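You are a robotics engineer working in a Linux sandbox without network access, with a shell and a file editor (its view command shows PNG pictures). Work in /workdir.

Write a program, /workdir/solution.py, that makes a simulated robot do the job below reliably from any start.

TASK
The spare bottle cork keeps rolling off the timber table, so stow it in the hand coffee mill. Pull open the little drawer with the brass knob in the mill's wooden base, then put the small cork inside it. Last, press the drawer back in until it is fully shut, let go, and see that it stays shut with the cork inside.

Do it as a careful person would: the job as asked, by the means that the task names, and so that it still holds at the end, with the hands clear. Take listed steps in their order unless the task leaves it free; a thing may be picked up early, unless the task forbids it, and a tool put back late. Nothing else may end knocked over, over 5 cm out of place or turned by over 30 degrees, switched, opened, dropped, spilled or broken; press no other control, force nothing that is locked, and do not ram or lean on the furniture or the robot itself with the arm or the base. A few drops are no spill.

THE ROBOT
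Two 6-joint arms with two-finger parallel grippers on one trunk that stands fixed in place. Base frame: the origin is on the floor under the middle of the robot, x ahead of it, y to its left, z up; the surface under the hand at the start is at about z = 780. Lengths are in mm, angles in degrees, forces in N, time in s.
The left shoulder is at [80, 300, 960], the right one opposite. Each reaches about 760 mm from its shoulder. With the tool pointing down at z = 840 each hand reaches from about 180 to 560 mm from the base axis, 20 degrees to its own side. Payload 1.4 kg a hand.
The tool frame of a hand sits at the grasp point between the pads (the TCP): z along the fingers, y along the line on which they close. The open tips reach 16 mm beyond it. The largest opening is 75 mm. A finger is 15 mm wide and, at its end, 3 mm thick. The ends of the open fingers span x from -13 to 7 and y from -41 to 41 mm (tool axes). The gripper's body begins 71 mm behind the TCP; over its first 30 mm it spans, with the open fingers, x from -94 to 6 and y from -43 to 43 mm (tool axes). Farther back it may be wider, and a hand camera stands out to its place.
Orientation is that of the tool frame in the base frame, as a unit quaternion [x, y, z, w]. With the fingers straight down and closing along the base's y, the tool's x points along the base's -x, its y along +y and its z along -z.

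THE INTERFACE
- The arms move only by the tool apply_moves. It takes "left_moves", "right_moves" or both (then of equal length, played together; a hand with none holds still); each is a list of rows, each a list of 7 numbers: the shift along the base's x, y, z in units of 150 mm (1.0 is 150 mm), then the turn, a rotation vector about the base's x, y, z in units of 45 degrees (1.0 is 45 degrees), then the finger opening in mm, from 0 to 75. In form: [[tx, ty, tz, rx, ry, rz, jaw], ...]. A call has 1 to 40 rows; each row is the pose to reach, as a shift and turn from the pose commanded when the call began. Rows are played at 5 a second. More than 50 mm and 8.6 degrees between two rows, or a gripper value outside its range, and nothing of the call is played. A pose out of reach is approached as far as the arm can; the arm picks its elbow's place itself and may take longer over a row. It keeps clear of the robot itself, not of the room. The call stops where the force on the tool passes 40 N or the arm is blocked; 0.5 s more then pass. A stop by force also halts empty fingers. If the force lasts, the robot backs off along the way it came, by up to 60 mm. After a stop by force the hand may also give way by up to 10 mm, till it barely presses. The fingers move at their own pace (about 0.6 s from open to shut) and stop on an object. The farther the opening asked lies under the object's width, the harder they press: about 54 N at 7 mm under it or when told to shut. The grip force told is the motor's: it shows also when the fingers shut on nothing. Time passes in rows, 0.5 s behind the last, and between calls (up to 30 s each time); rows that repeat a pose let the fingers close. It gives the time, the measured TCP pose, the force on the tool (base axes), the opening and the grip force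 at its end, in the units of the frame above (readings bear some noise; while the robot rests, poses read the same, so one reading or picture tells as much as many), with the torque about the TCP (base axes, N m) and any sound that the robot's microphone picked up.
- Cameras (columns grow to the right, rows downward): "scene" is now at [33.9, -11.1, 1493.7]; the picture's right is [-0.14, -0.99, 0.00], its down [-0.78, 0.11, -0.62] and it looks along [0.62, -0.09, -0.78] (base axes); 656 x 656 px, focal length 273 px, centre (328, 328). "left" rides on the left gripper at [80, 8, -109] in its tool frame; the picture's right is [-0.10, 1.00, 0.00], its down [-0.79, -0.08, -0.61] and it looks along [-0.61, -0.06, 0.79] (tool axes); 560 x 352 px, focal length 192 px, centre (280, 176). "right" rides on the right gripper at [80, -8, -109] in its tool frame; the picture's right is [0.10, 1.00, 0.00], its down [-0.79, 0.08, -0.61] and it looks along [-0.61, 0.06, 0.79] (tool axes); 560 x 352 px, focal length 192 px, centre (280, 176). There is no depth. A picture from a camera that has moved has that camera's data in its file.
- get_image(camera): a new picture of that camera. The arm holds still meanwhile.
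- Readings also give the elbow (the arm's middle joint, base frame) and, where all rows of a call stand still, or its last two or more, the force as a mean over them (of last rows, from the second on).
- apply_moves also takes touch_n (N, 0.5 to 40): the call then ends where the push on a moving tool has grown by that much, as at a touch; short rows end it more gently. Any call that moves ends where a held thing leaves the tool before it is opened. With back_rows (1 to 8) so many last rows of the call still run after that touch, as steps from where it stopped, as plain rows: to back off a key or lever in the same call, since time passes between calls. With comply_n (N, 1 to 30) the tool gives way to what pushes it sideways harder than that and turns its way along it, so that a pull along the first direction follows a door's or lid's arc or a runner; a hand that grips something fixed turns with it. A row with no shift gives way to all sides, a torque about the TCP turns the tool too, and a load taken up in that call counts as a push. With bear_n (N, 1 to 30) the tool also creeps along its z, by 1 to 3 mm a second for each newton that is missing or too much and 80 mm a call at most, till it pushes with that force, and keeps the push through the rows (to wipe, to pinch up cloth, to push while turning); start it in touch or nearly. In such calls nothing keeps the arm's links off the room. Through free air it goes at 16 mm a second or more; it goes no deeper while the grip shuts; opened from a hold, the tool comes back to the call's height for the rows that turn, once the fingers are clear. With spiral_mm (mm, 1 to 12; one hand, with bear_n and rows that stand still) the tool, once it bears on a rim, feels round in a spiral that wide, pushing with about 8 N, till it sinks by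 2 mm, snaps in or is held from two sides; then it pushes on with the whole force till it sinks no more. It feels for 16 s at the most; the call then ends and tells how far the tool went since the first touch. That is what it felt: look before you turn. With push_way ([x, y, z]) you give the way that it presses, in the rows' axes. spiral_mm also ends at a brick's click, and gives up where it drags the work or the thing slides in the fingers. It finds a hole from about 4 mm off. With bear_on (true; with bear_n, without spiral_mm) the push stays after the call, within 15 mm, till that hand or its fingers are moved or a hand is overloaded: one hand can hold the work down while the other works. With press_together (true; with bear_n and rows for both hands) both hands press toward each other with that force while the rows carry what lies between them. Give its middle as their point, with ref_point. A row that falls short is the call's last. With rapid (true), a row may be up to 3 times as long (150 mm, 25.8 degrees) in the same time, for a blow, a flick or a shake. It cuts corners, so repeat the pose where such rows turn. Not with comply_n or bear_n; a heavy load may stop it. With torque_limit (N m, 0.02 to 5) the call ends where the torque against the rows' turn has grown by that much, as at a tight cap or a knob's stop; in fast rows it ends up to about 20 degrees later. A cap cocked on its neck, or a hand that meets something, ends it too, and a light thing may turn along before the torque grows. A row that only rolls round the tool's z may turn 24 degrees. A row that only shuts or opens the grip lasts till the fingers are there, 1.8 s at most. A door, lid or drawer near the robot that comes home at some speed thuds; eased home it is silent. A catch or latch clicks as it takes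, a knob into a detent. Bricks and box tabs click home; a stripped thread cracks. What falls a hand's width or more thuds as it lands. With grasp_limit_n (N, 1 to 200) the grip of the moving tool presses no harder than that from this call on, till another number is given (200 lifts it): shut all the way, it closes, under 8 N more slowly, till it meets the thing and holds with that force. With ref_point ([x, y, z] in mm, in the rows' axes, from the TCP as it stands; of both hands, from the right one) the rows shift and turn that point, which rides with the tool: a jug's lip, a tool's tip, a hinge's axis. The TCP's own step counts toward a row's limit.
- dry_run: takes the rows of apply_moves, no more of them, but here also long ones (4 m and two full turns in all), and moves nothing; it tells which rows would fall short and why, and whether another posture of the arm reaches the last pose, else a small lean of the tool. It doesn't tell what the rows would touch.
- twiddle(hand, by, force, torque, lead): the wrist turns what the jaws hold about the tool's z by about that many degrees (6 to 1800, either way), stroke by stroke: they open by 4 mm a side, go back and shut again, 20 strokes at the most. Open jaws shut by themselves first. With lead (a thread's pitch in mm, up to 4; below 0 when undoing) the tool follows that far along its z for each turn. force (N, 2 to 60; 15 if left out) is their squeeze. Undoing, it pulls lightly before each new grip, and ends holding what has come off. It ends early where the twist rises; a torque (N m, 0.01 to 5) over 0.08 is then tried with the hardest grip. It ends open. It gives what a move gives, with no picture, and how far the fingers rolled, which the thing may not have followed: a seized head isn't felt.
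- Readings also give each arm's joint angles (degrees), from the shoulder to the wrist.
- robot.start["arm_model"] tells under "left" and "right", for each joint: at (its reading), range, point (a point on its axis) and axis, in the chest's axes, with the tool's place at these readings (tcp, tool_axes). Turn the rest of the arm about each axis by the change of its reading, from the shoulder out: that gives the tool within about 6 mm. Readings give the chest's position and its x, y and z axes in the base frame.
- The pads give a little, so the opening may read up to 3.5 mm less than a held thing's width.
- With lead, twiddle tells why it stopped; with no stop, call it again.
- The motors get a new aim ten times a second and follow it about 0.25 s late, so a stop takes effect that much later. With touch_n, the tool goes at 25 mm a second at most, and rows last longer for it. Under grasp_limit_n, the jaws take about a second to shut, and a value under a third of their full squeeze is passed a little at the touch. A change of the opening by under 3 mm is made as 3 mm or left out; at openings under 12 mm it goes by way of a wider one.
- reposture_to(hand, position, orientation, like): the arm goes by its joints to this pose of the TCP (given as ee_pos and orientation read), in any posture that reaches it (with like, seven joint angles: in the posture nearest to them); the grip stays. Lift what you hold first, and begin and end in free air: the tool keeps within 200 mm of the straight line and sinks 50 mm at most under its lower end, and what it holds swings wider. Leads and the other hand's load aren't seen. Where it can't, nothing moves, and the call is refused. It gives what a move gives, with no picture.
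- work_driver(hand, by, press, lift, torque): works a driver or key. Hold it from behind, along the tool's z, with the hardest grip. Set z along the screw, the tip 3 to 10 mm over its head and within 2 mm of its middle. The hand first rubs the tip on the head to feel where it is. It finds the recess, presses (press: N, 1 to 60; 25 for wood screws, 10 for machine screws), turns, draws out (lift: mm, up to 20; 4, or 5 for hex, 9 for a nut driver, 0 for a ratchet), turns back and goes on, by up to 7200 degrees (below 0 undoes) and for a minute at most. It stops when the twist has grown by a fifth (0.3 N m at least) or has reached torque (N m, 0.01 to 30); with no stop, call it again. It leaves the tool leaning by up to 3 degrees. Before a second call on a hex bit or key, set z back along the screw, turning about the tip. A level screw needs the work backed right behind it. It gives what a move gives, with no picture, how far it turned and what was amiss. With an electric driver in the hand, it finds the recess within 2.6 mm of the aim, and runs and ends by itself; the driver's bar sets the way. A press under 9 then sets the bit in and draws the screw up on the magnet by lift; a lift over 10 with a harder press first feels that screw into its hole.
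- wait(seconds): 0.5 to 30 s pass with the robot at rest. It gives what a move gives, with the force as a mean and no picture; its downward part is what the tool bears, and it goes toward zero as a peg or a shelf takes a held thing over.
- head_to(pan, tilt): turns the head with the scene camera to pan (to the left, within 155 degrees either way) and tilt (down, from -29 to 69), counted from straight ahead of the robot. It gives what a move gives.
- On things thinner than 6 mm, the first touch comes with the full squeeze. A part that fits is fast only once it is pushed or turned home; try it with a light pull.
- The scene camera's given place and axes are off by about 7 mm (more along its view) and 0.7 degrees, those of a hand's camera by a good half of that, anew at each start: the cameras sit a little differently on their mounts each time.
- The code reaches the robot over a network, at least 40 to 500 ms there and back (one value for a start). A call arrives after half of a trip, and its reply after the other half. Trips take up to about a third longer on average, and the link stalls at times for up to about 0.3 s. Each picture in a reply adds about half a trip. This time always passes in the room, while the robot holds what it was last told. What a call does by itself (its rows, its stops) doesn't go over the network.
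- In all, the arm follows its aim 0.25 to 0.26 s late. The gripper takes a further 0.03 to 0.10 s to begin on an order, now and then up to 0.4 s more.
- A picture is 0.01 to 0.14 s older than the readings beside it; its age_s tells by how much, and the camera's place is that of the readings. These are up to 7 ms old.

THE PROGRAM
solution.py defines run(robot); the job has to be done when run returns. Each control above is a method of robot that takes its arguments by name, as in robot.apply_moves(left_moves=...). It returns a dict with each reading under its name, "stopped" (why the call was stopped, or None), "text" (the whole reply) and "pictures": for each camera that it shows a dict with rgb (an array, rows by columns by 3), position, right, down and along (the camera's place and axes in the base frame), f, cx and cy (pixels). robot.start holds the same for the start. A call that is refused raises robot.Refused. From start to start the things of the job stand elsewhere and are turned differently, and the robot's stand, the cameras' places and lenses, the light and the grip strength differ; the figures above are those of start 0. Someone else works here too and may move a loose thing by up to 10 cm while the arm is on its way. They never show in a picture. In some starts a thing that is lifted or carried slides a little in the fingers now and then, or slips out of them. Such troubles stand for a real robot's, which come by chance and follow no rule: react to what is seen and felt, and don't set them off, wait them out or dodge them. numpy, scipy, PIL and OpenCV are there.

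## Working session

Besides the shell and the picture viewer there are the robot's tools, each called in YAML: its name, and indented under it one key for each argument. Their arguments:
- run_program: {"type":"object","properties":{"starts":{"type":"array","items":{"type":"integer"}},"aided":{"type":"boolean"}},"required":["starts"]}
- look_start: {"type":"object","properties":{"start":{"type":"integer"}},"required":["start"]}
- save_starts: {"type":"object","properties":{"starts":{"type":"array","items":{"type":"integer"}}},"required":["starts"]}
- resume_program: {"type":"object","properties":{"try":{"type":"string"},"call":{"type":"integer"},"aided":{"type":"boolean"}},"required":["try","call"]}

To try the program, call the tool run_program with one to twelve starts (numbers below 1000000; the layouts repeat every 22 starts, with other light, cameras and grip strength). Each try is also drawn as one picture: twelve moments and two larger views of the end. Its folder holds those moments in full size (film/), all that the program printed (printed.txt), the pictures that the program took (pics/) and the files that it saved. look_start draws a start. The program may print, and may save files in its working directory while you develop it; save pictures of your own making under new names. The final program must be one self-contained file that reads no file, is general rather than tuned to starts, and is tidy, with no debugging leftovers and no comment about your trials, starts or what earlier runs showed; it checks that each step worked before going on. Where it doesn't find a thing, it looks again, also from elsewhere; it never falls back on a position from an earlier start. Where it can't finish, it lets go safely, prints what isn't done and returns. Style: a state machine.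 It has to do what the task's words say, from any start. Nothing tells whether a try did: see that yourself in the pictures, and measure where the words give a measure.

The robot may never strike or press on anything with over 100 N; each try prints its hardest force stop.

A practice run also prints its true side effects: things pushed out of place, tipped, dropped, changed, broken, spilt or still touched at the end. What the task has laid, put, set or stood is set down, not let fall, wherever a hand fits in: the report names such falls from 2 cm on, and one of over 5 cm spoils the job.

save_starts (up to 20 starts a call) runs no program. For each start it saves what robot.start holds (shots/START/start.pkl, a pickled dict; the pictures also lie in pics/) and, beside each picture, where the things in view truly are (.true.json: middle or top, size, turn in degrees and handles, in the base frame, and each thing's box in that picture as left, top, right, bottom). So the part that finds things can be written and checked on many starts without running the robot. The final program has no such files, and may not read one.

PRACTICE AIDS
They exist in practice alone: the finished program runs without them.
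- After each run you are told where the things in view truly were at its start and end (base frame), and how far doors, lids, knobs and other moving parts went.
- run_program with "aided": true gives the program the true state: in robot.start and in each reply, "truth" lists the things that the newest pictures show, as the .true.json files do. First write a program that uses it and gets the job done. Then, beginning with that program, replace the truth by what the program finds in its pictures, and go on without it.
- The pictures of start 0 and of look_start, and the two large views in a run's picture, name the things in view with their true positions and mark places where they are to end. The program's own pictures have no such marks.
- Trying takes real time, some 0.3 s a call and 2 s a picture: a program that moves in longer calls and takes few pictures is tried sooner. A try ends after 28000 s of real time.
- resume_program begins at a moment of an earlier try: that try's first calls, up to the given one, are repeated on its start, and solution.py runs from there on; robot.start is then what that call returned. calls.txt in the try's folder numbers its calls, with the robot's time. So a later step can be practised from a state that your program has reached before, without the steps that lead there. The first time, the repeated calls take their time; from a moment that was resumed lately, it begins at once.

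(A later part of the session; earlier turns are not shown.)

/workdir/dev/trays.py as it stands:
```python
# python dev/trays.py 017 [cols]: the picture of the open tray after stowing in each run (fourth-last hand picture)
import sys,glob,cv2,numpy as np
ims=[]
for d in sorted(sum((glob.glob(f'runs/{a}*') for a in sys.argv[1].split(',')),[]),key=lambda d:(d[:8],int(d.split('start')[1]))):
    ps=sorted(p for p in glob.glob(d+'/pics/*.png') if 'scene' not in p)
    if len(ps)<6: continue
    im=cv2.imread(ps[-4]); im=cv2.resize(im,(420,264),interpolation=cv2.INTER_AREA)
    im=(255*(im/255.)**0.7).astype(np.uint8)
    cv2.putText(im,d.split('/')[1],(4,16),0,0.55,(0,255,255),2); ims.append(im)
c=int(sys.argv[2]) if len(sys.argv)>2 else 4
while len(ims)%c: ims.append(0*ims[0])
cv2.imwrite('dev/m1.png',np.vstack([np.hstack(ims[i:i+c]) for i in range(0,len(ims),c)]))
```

View /workdir/dev/trays31.png

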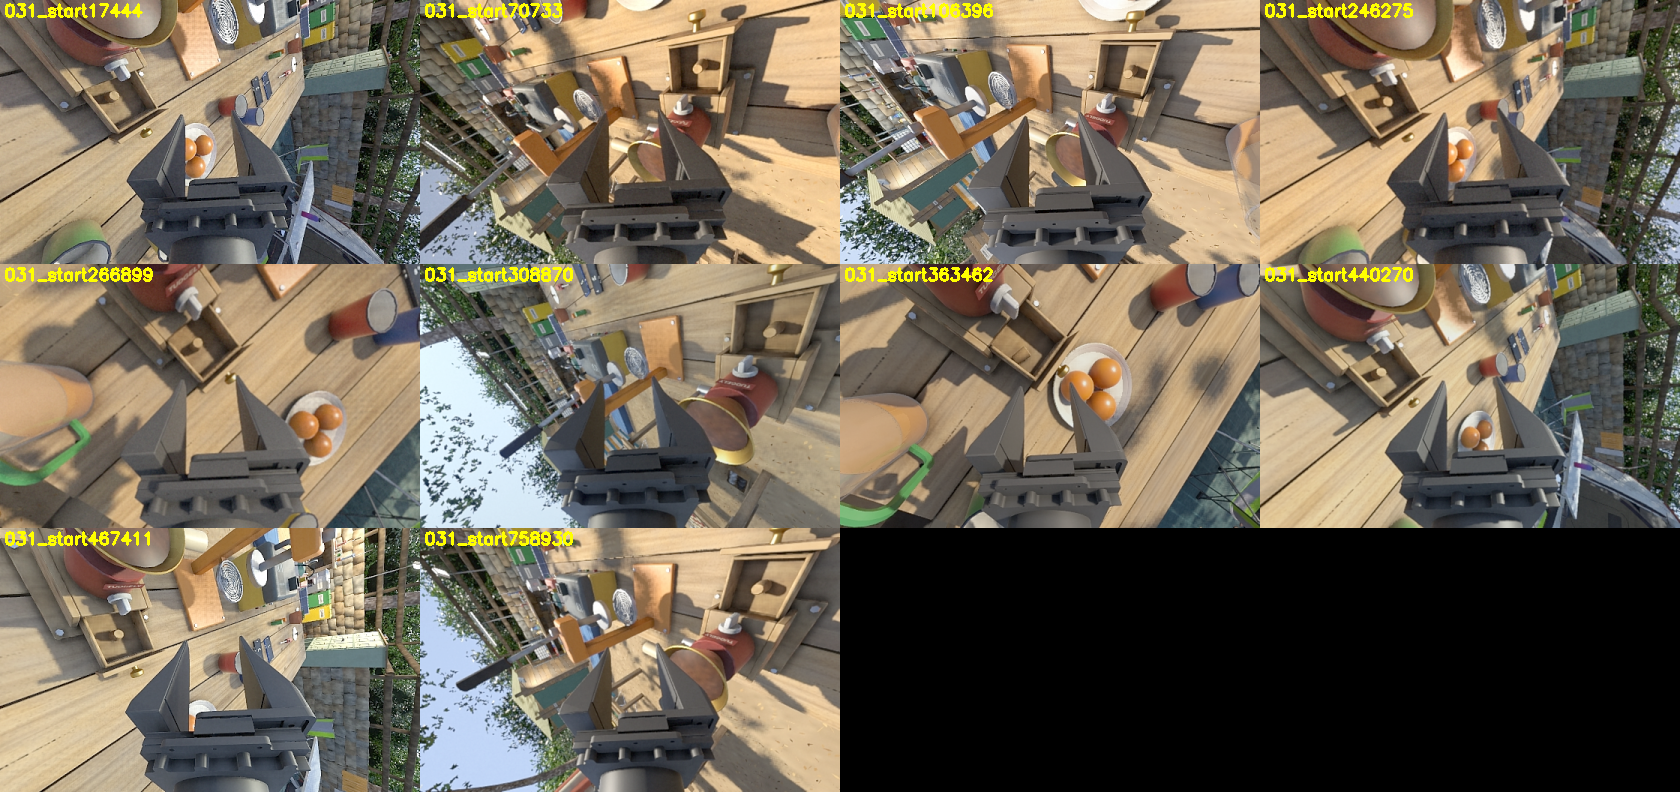

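View /workdir/dev/trays32.png

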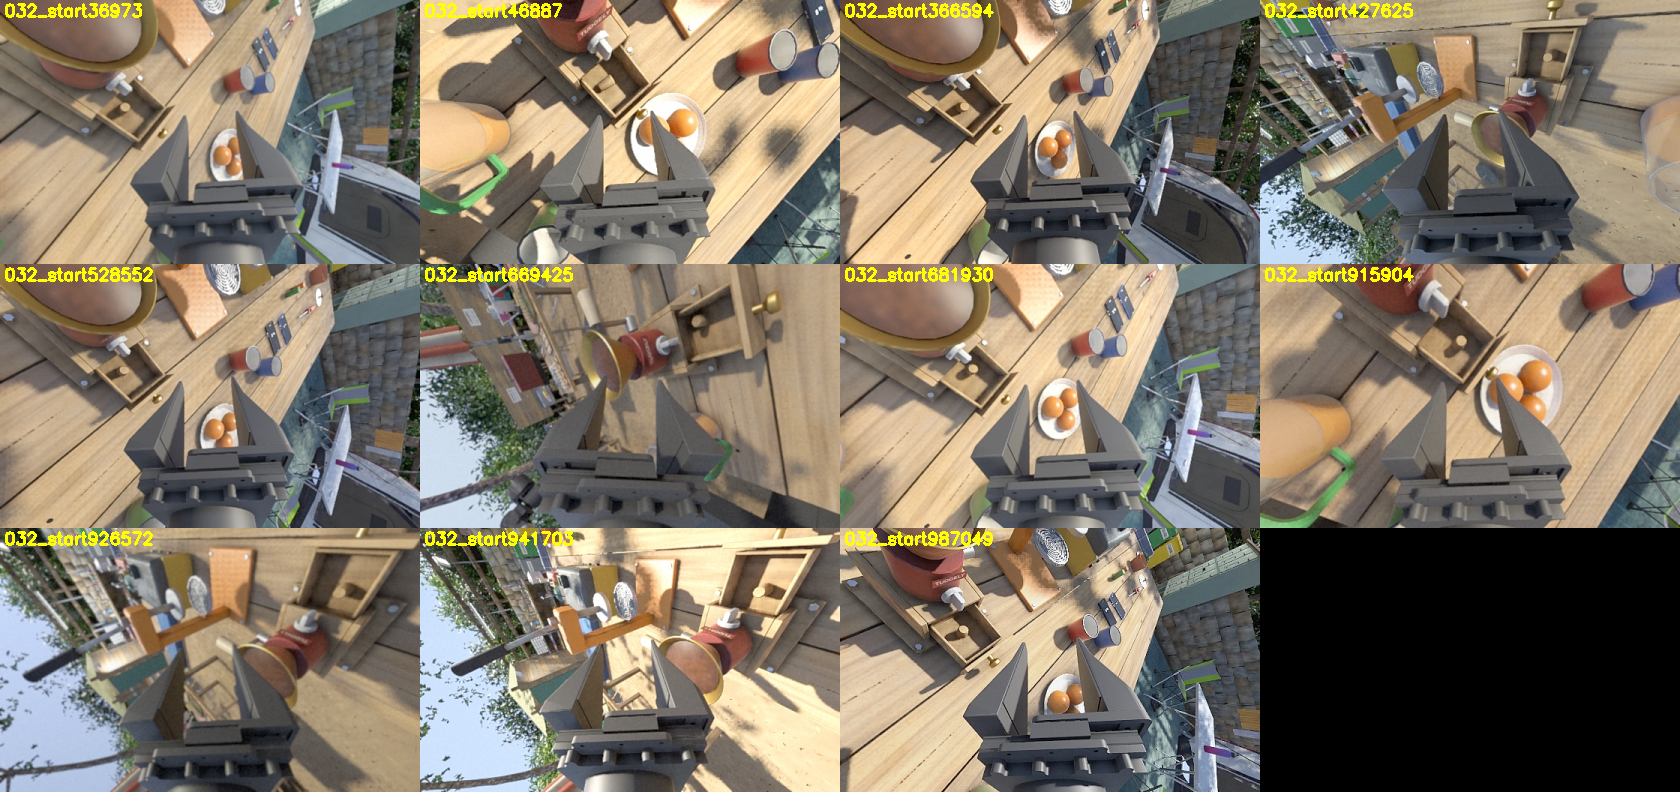

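run_program:
  starts: [749588,810604,774643,213153,677207,151249,750338,780708,302226,904273,947946]

```text
start 749588: the program ran to its end; ended at 236 s after 93 calls; force stops 0; side effects: none; picture: runs/033_start749588/film.png
truly, at the start (base frame, mm): coffee mill drawer middle [630.0, 220.0, 818.0], slid to 0.0 (shut 0.0, open 85.0); cork middle [325.0, 114.0, 795.0], turned -75.0 degrees; coffee mill drawer top [630.0, 242.0, 798.0], turned 0.0 degrees; juice jug middle [390.0, 228.0, 865.0], turned 90.0 degrees; enamel mug middle [464.0, -126.0, 820.0], turned -104.0 degrees; coffee mill grind screw middle [630.0, 197.0, 896.0], turned to -0.0 degrees (shut 0.0, open 120.0); enamel mug middle [349.0, 17.0, 820.0], turned -126.0 degrees; orange half middle [646.0, -58.0, 804.0], turned 0.0 degrees; coffee mill crank middle [709.0, 250.0, 957.0], turned to -0.0 degrees (shut 0.0, open 360.0); enamel plate middle [668.0, -20.0, 789.0], turned 0.0 degrees; orange half middle [646.0, 18.0, 804.0], turned 0.0 degrees; orange half middle [712.0, -20.0, 804.0], turned 0.0 degrees
truly, at the end (base frame, mm): coffee mill drawer middle [630.0, 220.0, 818.0], slid to -0.0 (shut 0.0, open 85.0); juice jug middle [390.0, 228.0, 865.0], turned 90.0 degrees
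truly, parts that move: coffee mill drawer slides from 0 (shut) to 85 (open) mm: 0 at the start, 0 to 85 on the way, -0 at the end; coffee mill grind screw turns from 0 (shut) to 120 (open) degrees: -0 at the start, -0 to -0 on the way, -0 at the end; coffee mill crank turns from 0 (shut) to 360 (open) degrees: -0 at the start, -0 to -0 on the way, -0 at the end; citrus press ram slides from 0 (shut) to 60 (open) mm: -0 at the start, -0 to -0 on the way, -0 at the end; citrus press lever turns from 0 (shut) to 100 (open) degrees: -0 at the start, -0 to -0 on the way, -0 at the end

start 810604: the program ran to its end; ended at 218 s after 103 calls; force stops 0; side effects: none; picture: runs/033_start810604/film.png
truly, at the start (base frame, mm): coffee mill drawer middle [630.0, 220.0, 818.0], slid to 0.0 (shut 0.0, open 85.0); cork middle [569.0, 127.0, 795.0], turned -50.0 degrees; coffee mill drawer top [630.0, 242.0, 798.0], turned 0.0 degrees; juice jug middle [390.0, 228.0, 865.0], turned 90.0 degrees; enamel mug middle [526.0, -169.0, 820.0], turned -104.0 degrees; enamel mug middle [411.0, -26.0, 820.0], turned -126.0 degrees; coffee mill grind screw middle [630.0, 197.0, 896.0], turned to -0.0 degrees (shut 0.0, open 120.0); coffee mill crank middle [709.0, 250.0, 957.0], turned to -0.0 degrees (shut 0.0, open 360.0); orange half middle [708.0, -101.0, 804.0], turned 0.0 degrees; enamel plate middle [730.0, -63.0, 789.0], turned 0.0 degrees; orange half middle [708.0, -25.0, 804.0], turned 0.0 degrees
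truly, at the end (base frame, mm): coffee mill drawer middle [630.0, 220.0, 818.0], slid to 0.0 (shut 0.0, open 85.0); juice jug middle [390.0, 228.0, 865.0], turned 90.0 degrees
truly, parts that move: coffee mill drawer slides from 0 (shut) to 85 (open) mm: 0 at the start, 0 to 84 on the way, 0 at the end; coffee mill grind screw turns from 0 (shut) to 120 (open) degrees: -0 at the start, -0 to -0 on the way, -0 at the end; coffee mill crank turns from 0 (shut) to 360 (open) degrees: -0 at the start, -0 to -0 on the way, -0 at the end; citrus press ram slides from 0 (shut) to 60 (open) mm: -0 at the start, -0 to -0 on the way, -0 at the end

start 774643: the program ran to its end; ended at 219 s after 103 calls; force stops 0; side effects: none; picture: runs/033_start774643/film.png
truly, at the start (base frame, mm): coffee mill drawer middle [580.0, 170.0, 818.0], slid to 0.0 (shut 0.0, open 85.0); cork middle [483.0, 71.0, 795.0], turned -107.0 degrees; coffee mill drawer top [580.0, 192.0, 798.0], turned 0.0 degrees; enamel mug middle [476.0, -273.0, 820.0], turned -104.0 degrees; juice jug middle [340.0, 178.0, 865.0], turned 90.0 degrees; enamel mug middle [361.0, -130.0, 820.0], turned -126.0 degrees; coffee mill grind screw middle [580.0, 147.0, 896.0], turned to -0.0 degrees (shut 0.0, open 120.0); coffee mill crank middle [659.0, 200.0, 957.0], turned to -0.0 degrees (shut 0.0, open 360.0); orange half middle [658.0, -205.0, 804.0], turned 0.0 degrees; orange half middle [658.0, -129.0, 804.0], turned 0.0 degrees; enamel plate middle [680.0, -167.0, 789.0], turned 0.0 degrees; orange half middle [724.0, -167.0, 804.0], turned 0.0 degrees
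truly, at the end (base frame, mm): coffee mill drawer middle [580.0, 170.0, 818.0], slid to -0.0 (shut 0.0, open 85.0); enamel mug middle [476.0, -273.0, 820.0], turned -104.0 degrees; juice jug middle [340.0, 178.0, 865.0], turned 90.0 degrees
truly, parts that move: coffee mill drawer slides from 0 (shut) to 85 (open) mm: 0 at the start, 0 to 81.6 on the way, -0 at the end; coffee mill grind screw turns from 0 (shut) to 120 (open) degrees: -0 at the start, -0 to -0 on the way, -0 at the end; coffee mill crank turns from 0 (shut) to 360 (open) degrees: -0 at the start, -0 to -0 on the way, -0 at the end; citrus press ram slides from 0 (shut) to 60 (open) mm: -0 at the start, -0 to -0 on the way, -0 at the end; citrus press lever turns from 0 (shut) to 100 (open) degrees: -0 at the start, -0 to -0 on the way, -0 at the end

start 213153: the program ran to its end; ended at 199 s after 90 calls; force stops 0; side effects: none; picture: runs/033_start213153/film.png
truly, at the start (base frame, mm): coffee mill drawer middle [630.0, 220.0, 818.0], slid to 0.0 (shut 0.0, open 85.0); cork middle [531.0, 62.0, 795.0], turned -16.0 degrees; coffee mill drawer top [630.0, 242.0, 798.0], turned 0.0 degrees; enamel mug middle [526.0, -297.0, 820.0], turned -104.0 degrees; enamel mug middle [411.0, -154.0, 820.0], turned -126.0 degrees; juice jug middle [390.0, 228.0, 865.0], turned 90.0 degrees; orange half middle [708.0, -229.0, 804.0], turned 0.0 degrees; coffee mill grind screw middle [630.0, 197.0, 896.0], turned to -0.0 degrees (shut 0.0, open 120.0); orange half middle [708.0, -153.0, 804.0], turned 0.0 degrees; enamel plate middle [730.0, -191.0, 789.0], turned 0.0 degrees; coffee mill crank middle [709.0, 250.0, 957.0], turned to -0.0 degrees (shut 0.0, open 360.0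); orange half middle [774.0, -191.0, 804.0], turned 0.0 degrees
truly, at the end (base frame, mm): coffee mill drawer middle [630.0, 220.0, 818.0], slid to 0.0 (shut 0.0, open 85.0); juice jug middle [390.0, 228.0, 865.0], turned 90.0 degrees; enamel mug middle [526.0, -297.0, 820.0], turned -104.0 degrees
truly, parts that move: coffee mill drawer slides from 0 (shut) to 85 (open) mm: 0 at the start, 0 to 83.7 on the way, 0 at the end; coffee mill grind screw turns from 0 (shut) to 120 (open) degrees: -0 at the start, -0 to -0 on the way, -0 at the end; coffee mill crank turns from 0 (shut) to 360 (open) degrees: -0 at the start, -0 to -0 on the way, -0 at the end; citrus press ram slides from 0 (shut) to 60 (open) mm: -0 at the start, -0 to -0 on the way, -0 at the end; citrus press lever turns from 0 (shut) to 100 (open) degrees: -0 at the start, -0 to -0 on the way, -0 at the end

start 677207: the program ran to its end; ended at 215 s after 98 calls; force stops 0; side effects: none; picture: runs/033_start677207/film.png
truly, at the start (base frame, mm): coffee mill drawer middle [630.0, 220.0, 818.0], slid to 0.0 (shut 0.0, open 85.0); cork middle [587.0, -15.0, 795.0], turned 154.0 degrees; coffee mill drawer top [630.0, 242.0, 798.0], turned 0.0 degrees; juice jug middle [390.0, 228.0, 865.0], turned 90.0 degrees; enamel mug middle [526.0, -161.0, 820.0], turned -104.0 degrees; enamel mug middle [411.0, -18.0, 820.0], turned -126.0 degrees; coffee mill grind screw middle [630.0, 197.0, 896.0], turned to -0.0 degrees (shut 0.0, open 120.0); coffee mill crank middle [709.0, 250.0, 957.0], turned to -0.0 degrees (shut 0.0, open 360.0); orange half middle [708.0, -93.0, 804.0], turned 0.0 degrees; enamel plate middle [730.0, -55.0, 789.0], turned 0.0 degrees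; orange half middle [708.0, -17.0, 804.0], turned 0.0 degrees
truly, at the end (base frame, mm): coffee mill drawer middle [630.0, 220.0, 818.0], slid to 0.0 (shut 0.0, open 85.0); juice jug middle [390.0, 228.0, 865.0], turned 90.0 degrees
truly, parts that move: coffee mill drawer slides from 0 (shut) to 85 (open) mm: 0 at the start, 0 to 85 on the way, 0 at the end; coffee mill grind screw turns from 0 (shut) to 120 (open) degrees: -0 at the start, -0 to -0 on the way, -0 at the end; coffee mill crank turns from 0 (shut) to 360 (open) degrees: -0 at the start, -0 to -0 on the way, -0 at the end; citrus press ram slides from 0 (shut) to 60 (open) mm: -0 at the start, -0 to -0 on the way, -0 at the end; citrus press lever turns from 0 (shut) to 100 (open) degrees: -0 at the start, -0 to -0 on the way, -0 at the end

start 151249: the program ran to its end; ended at 198 s after 87 calls; force stops 0; side effects: none; picture: runs/033_start151249/film.png
truly, at the start (base frame, mm): coffee mill drawer middle [630.0, 270.0, 818.0], slid to 0.0 (shut 0.0, open 85.0); cork middle [469.0, 131.0, 795.0], turned -136.0 degrees; enamel mug middle [526.0, -232.0, 820.0], turned -104.0 degrees; enamel mug middle [411.0, -89.0, 820.0], turned -126.0 degrees; juice jug middle [390.0, 278.0, 865.0], turned 90.0 degrees; orange half middle [708.0, -164.0, 804.0], turned 0.0 degrees; orange half middle [708.0, -88.0, 804.0], turned 0.0 degrees; enamel plate middle [730.0, -126.0, 789.0], turned 0.0 degrees; orange half middle [774.0, -126.0, 804.0], turned 0.0 degrees
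truly, at the end (base frame, mm): coffee mill drawer middle [630.0, 270.0, 818.0], slid to 0.0 (shut 0.0, open 85.0); juice jug middle [390.0, 278.0, 865.0], turned 90.0 degrees
truly, parts that move: coffee mill drawer slides from 0 (shut) to 85 (open) mm: 0 at the start, 0 to 84.1 on the way, 0 at the end; coffee mill grind screw turns from 0 (shut) to 120 (open) degrees: -0 at the start, -0 to -0 on the way, -0 at the end; coffee mill crank turns from 0 (shut) to 360 (open) degrees: -0 at the start, -0 to -0 on the way, -0 at the end; citrus press ram slides from 0 (shut) to 60 (open) mm: -0 at the start, -0 to -0 on the way, -0 at the end; citrus press lever turns from 0 (shut) to 100 (open) degrees: -0 at the start, -0 to -0 on the way, -0 at the end

start 750338: the program ran to its end; ended at 252 s after 106 calls; force stops 0; side effects: none; picture: runs/033_start750338/film.png
truly, at the start (base frame, mm): coffee mill drawer middle [630.0, 220.0, 818.0], slid to 0.0 (shut 0.0, open 85.0); cork middle [604.0, -144.0, 795.0], turned 22.0 degrees; coffee mill drawer top [630.0, 242.0, 798.0], turned 0.0 degrees; enamel mug middle [526.0, -296.0, 820.0], turned -104.0 degrees; enamel mug middle [411.0, -153.0, 820.0], turned -126.0 degrees; juice jug middle [390.0, 228.0, 865.0], turned 90.0 degrees; orange half middle [708.0, -228.0, 804.0], turned 0.0 degrees; coffee mill grind screw middle [630.0, 197.0, 896.0], turned to -0.0 degrees (shut 0.0, open 120.0); orange half middle [708.0, -152.0, 804.0], turned 0.0 degrees; enamel plate middle [730.0, -190.0, 789.0], turned 0.0 degrees; coffee mill crank middle [709.0, 250.0, 957.0], turned to -0.0 degrees (shut 0.0, open 360.0); orange half middle [774.0, -190.0, 804.0], turned 0.0 degrees
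truly, at the end (base frame, mm): coffee mill drawer middle [630.0, 220.0, 818.0], slid to 0.0 (shut 0.0, open 85.0); juice jug middle [390.0, 228.0, 865.0], turned 90.0 degrees; enamel mug middle [526.0, -296.0, 820.0], turned -104.0 degrees
truly, parts that move: coffee mill drawer slides from 0 (shut) to 85 (open) mm: 0 at the start, 0 to 85 on the way, 0 at the end; coffee mill grind screw turns from 0 (shut) to 120 (open) degrees: -0 at the start, -0 to -0 on the way, -0 at the end; coffee mill crank turns from 0 (shut) to 360 (open) degrees: -0 at the start, -0 to -0 on the way, -0 at the end; citrus press ram slides from 0 (shut) to 60 (open) mm: -0 at the start, -0 to -0 on the way, -0 at the end; citrus press lever turns from 0 (shut) to 100 (open) degrees: -0 at the start, -0 to -0 on the way, -0 at the end

start 780708: the program ran to its end; ended at 214 s after 100 calls; force stops 0; side effects: none; picture: runs/033_start780708/film.png
truly, at the start (base frame, mm): coffee mill drawer middle [580.0, 270.0, 818.0], slid to 0.0 (shut 0.0, open 85.0); cork middle [587.0, 109.0, 795.0], turned -128.0 degrees; juice jug middle [340.0, 277.0, 865.0], turned 90.0 degrees; coffee mill grind screw middle [580.0, 247.0, 896.0], turned to -0.0 degrees (shut 0.0, open 120.0); enamel mug middle [476.0, -146.0, 820.0], turned -104.0 degrees; coffee mill crank middle [659.0, 300.0, 957.0], turned to -0.0 degrees (shut 0.0, open 360.0); enamel mug middle [361.0, -3.0, 820.0], turned -126.0 degrees; orange half middle [658.0, -78.0, 804.0], turned 0.0 degrees; enamel plate middle [680.0, -40.0, 789.0], turned 0.0 degrees; orange half middle [658.0, -2.0, 804.0], turned 0.0 degrees; orange half middle [724.0, -40.0, 804.0], turned 0.0 degrees
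truly, at the end (base frame, mm): coffee mill drawer middle [580.0, 270.0, 818.0], slid to 0.0 (shut 0.0, open 85.0); juice jug middle [340.0, 277.0, 865.0], turned 90.0 degrees; coffee mill crank middle [659.0, 300.0, 957.0], turned to -0.0 degrees (shut 0.0, open 360.0); coffee mill grind screw middle [580.0, 247.0, 896.0], turned to -0.0 degrees (shut 0.0, open 120.0)
truly, parts that move: coffee mill drawer slides from 0 (shut) to 85 (open) mm: 0 at the start, 0 to 84 on the way, 0 at the end; coffee mill grind screw turns from 0 (shut) to 120 (open) degrees: -0 at the start, -0 to -0 on the way, -0 at the end; coffee mill crank turns from 0 (shut) to 360 (open) degrees: -0 at the start, -0 to -0 on the way, -0 at the end; citrus press ram slides from 0 (shut) to 60 (open) mm: -0 at the start, -0 to -0 on the way, -0 at the end; citrus press lever turns from 0 (shut) to 100 (open) degrees: -0 at the start, -0 to -0 on the way, -0 at the end

start 302226: the program ran to its end; ended at 260 s after 113 calls; force stops 0; side effects: none; picture: runs/033_start302226/film.png
truly, at the start (base frame, mm): coffee mill drawer middle [580.0, 170.0, 818.0], slid to 0.0 (shut 0.0, open 85.0); cork middle [549.0, -57.0, 795.0], turned -56.0 degrees; coffee mill drawer top [580.0, 192.0, 798.0], turned 0.0 degrees; juice jug middle [339.0, 176.0, 865.0], turned 89.0 degrees; enamel mug middle [476.0, -243.0, 820.0], turned -104.0 degrees; enamel mug middle [361.0, -100.0, 820.0], turned -126.0 degrees; coffee mill grind screw middle [580.0, 147.0, 896.0], turned to -0.0 degrees (shut 0.0, open 120.0); coffee mill crank middle [659.0, 200.0, 957.0], turned to -0.0 degrees (shut 0.0, open 360.0); orange half middle [658.0, -175.0, 804.0], turned 0.0 degrees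; orange half middle [658.0, -99.0, 804.0], turned 0.0 degrees; enamel plate middle [680.0, -137.0, 789.0], turned 0.0 degrees; orange half middle [724.0, -137.0, 804.0], turned 0.0 degrees
truly, at the end (base frame, mm): coffee mill drawer middle [580.0, 170.0, 818.0], slid to 0.0 (shut 0.0, open 85.0); juice jug middle [339.0, 176.0, 865.0], turned 89.0 degrees; enamel mug middle [476.0, -243.0, 820.0], turned -104.0 degrees
truly, parts that move: coffee mill drawer slides from 0 (shut) to 85 (open) mm: 0 at the start, 0 to 85 on the way, 0 at the end; coffee mill grind screw turns from 0 (shut) to 120 (open) degrees: -0 at the start, -0 to -0 on the way, -0 at the end; coffee mill crank turns from 0 (shut) to 360 (open) degrees: -0 at the start, -0 to -0 on the way, -0 at the end; citrus press ram slides from 0 (shut) to 60 (open) mm: -0 at the start, -0 to -0 on the way, -0 at the end; citrus press lever turns from 0 (shut) to 100 (open) degrees: -0 at the start, -0 to -0 on the way, -0 at the end

start 904273: the program ran to its end; ended at 209 s after 84 calls; force stops 0; side effects: none; picture: runs/033_start904273/film.png
truly, at the start (base frame, mm): coffee mill drawer middle [630.0, 220.0, 818.0], slid to 0.0 (shut 0.0, open 85.0); cork middle [516.0, 137.0, 795.0], turned 3.0 degrees; coffee mill drawer top [630.0, 242.0, 798.0], turned 0.0 degrees; juice jug middle [390.0, 228.0, 865.0], turned 90.0 degrees; enamel mug middle [526.0, -191.0, 820.0], turned -104.0 degrees; enamel mug middle [411.0, -48.0, 820.0], turned -126.0 degrees; coffee mill grind screw middle [630.0, 197.0, 896.0], turned to -0.0 degrees (shut 0.0, open 120.0); orange half middle [708.0, -123.0, 804.0], turned 0.0 degrees; coffee mill crank middle [709.0, 250.0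, 957.0], turned to -0.0 degrees (shut 0.0, open 360.0); enamel plate middle [730.0, -85.0, 789.0], turned 0.0 degrees; orange half middle [708.0, -47.0, 804.0], turned 0.0 degrees; orange half middle [774.0, -85.0, 804.0], turned 0.0 degrees
truly, at the end (base frame, mm): coffee mill drawer middle [630.0, 220.0, 818.0], slid to 0.0 (shut 0.0, open 85.0); juice jug middle [390.0, 228.0, 865.0], turned 90.0 degrees
truly, parts that move: coffee mill drawer slides from 0 (shut) to 85 (open) mm: 0 at the start, 0 to 85 on the way, 0 at the end; coffee mill grind screw turns from 0 (shut) to 120 (open) degrees: -0 at the start, -0 to -0 on the way, -0 at the end; coffee mill crank turns from 0 (shut) to 360 (open) degrees: -0 at the start, -0 to -0 on the way, -0 at the end; citrus press ram slides from 0 (shut) to 60 (open) mm: -0 at the start, -0 to -0 on the way, -0 at the end; citrus press lever turns from 0 (shut) to 100 (open) degrees: -0 at the start, -0 to -0 on the way, -0 at the end

start 947946: the program ran to its end; ended at 204 s after 88 calls; force stops 0; side effects: none; picture: runs/033_start947946/film.png
truly, at the start (base frame, mm): coffee mill drawer middle [270.0, -680.0, 818.0], slid to 0.0 (shut 0.0, open 85.0); juice jug middle [278.0, -440.0, 865.0], turned 0.0 degrees; coffee mill grind screw middle [247.0, -680.0, 896.0], turned to -0.0 degrees (shut 0.0, open 120.0)
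truly, at the end (base frame, mm): coffee mill drawer middle [270.0, -680.0, 818.0], slid to -0.0 (shut 0.0, open 85.0); coffee mill grind screw middle [247.0, -680.0, 896.0], turned to -0.0 degrees (shut 0.0, open 120.0); coffee mill crank middle [300.0, -759.0, 957.0], turned to -0.0 degrees (shut 0.0, open 360.0); juice jug middle [278.0, -440.0, 865.0], turned 0.0 degrees; citrus press ram middle [270.0, -970.0, 1006.0], slid to -0.0 (shut 0.0, open 60.0); enamel mug middle [-48.0, -461.0, 820.0], turned 144.0 degrees
truly, parts that move: coffee mill drawer slides from 0 (shut) to 85 (open) mm: 0 at the start, 0 to 85 on the way, -0 at the end; coffee mill grind screw turns from 0 (shut) to 120 (open) degrees: -0 at the start, -0 to -0 on the way, -0 at the end; coffee mill crank turns from 0 (shut) to 360 (open) degrees: -0 at the start, -0 to -0 on the way, -0 at the end; citrus press ram slides from 0 (shut) to 60 (open) mm: -0 at the start, -0 to -0 on the way, -0 at the end; citrus press lever turns from 0 (shut) to 100 (open) degrees: -0 at the start, -0 to -0 on the way, -0 at the end
```

```bash
cd /workdir && grep . runs/033*/printed.txt; python dev/trays.py 033 4; cp dev/m1.png dev/trays33.png; ls -d runs/03[123]_* | sed 's/.*start//' | awk '{print $1%22}' | sort -n | uniq | tr '\n' ' '; cmp solution.py final_v3.py && echo same
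```

```text
0 1 2 3 4 5 6 7 8 9 10 11 12 13 14 15 16 17 18 19 20 21 same
```

View /workdir/dev/trays33.png

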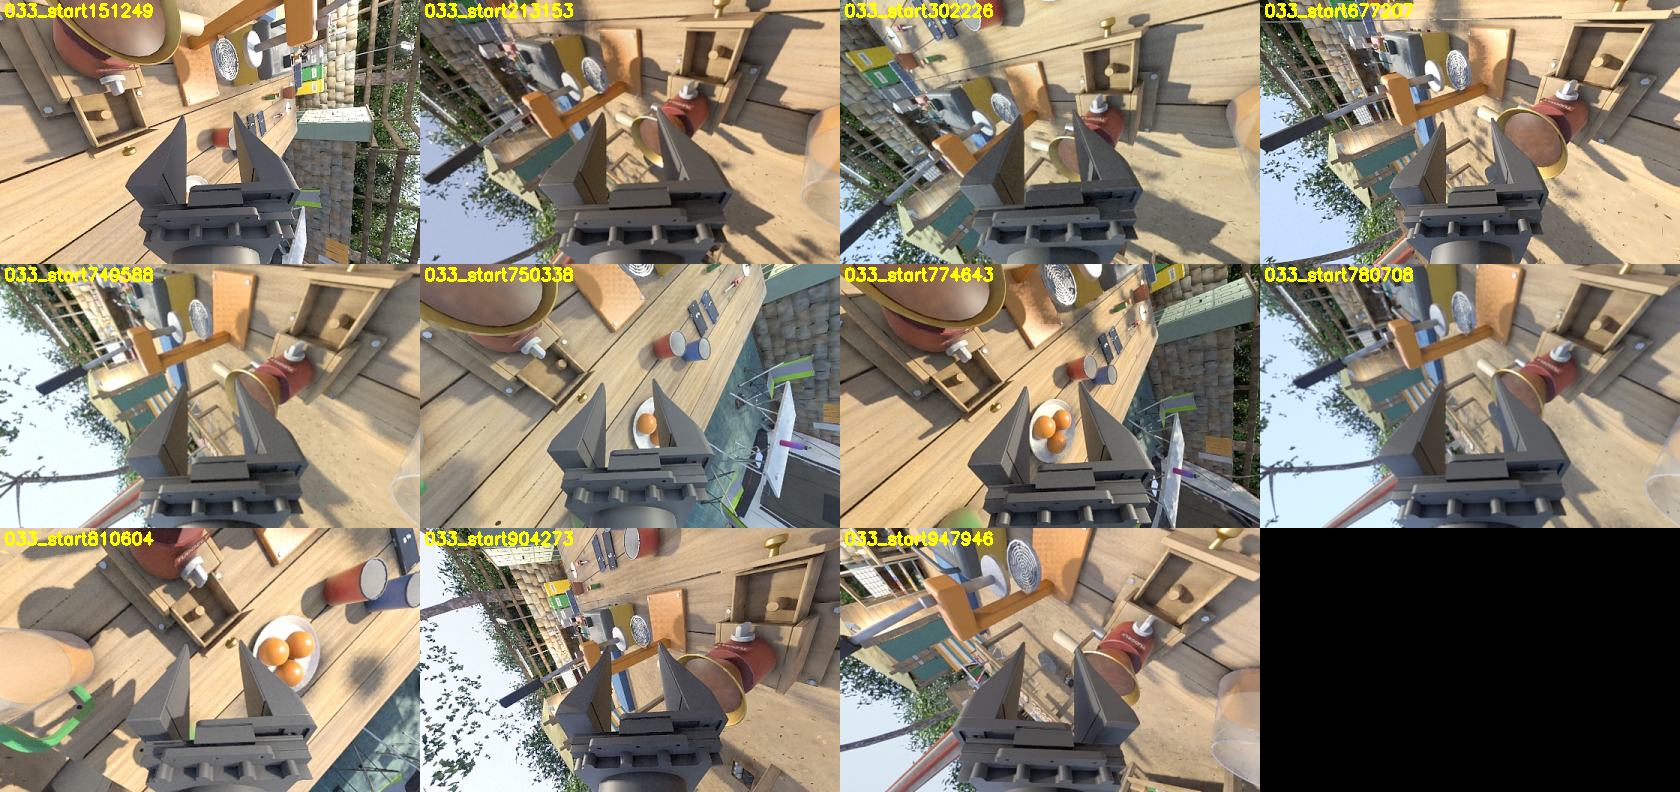

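```bash
cd /workdir && cmp solution.py final_v3.py && echo unchanged; awk 'length>120' solution.py | wc -l; grep -nE "DEV|truth|pickle|imwrite|\bopen\(|np\.(load|save)" solution.py; grep -n "print(" solution.py; grep -n "^import\|^from" solution.py; grep -n " # \|^ *#" solution.py
```

```text
unchanged
0
1286:                print(f"{state.name.lower()}: {trouble}")
1290:            print("Not done: the coffee mill was not found.")
1292:            print("Not done: the cork is not seen to be in the drawer.")
1294:            print("Not done: the drawer is not seen to be shut.")
1500:            print("No hand has room to work the drawer.")
2:from collections import Counter
3:from enum import Enum, auto
4:from itertools import cycle
6:import cv2
7:import numpy as np
8:from scipy.optimize import least_squares
9:from scipy.spatial.transform import Rotation
1296:    # Looking with the head
1365:    # Looking with a hand
1472:    # States
```

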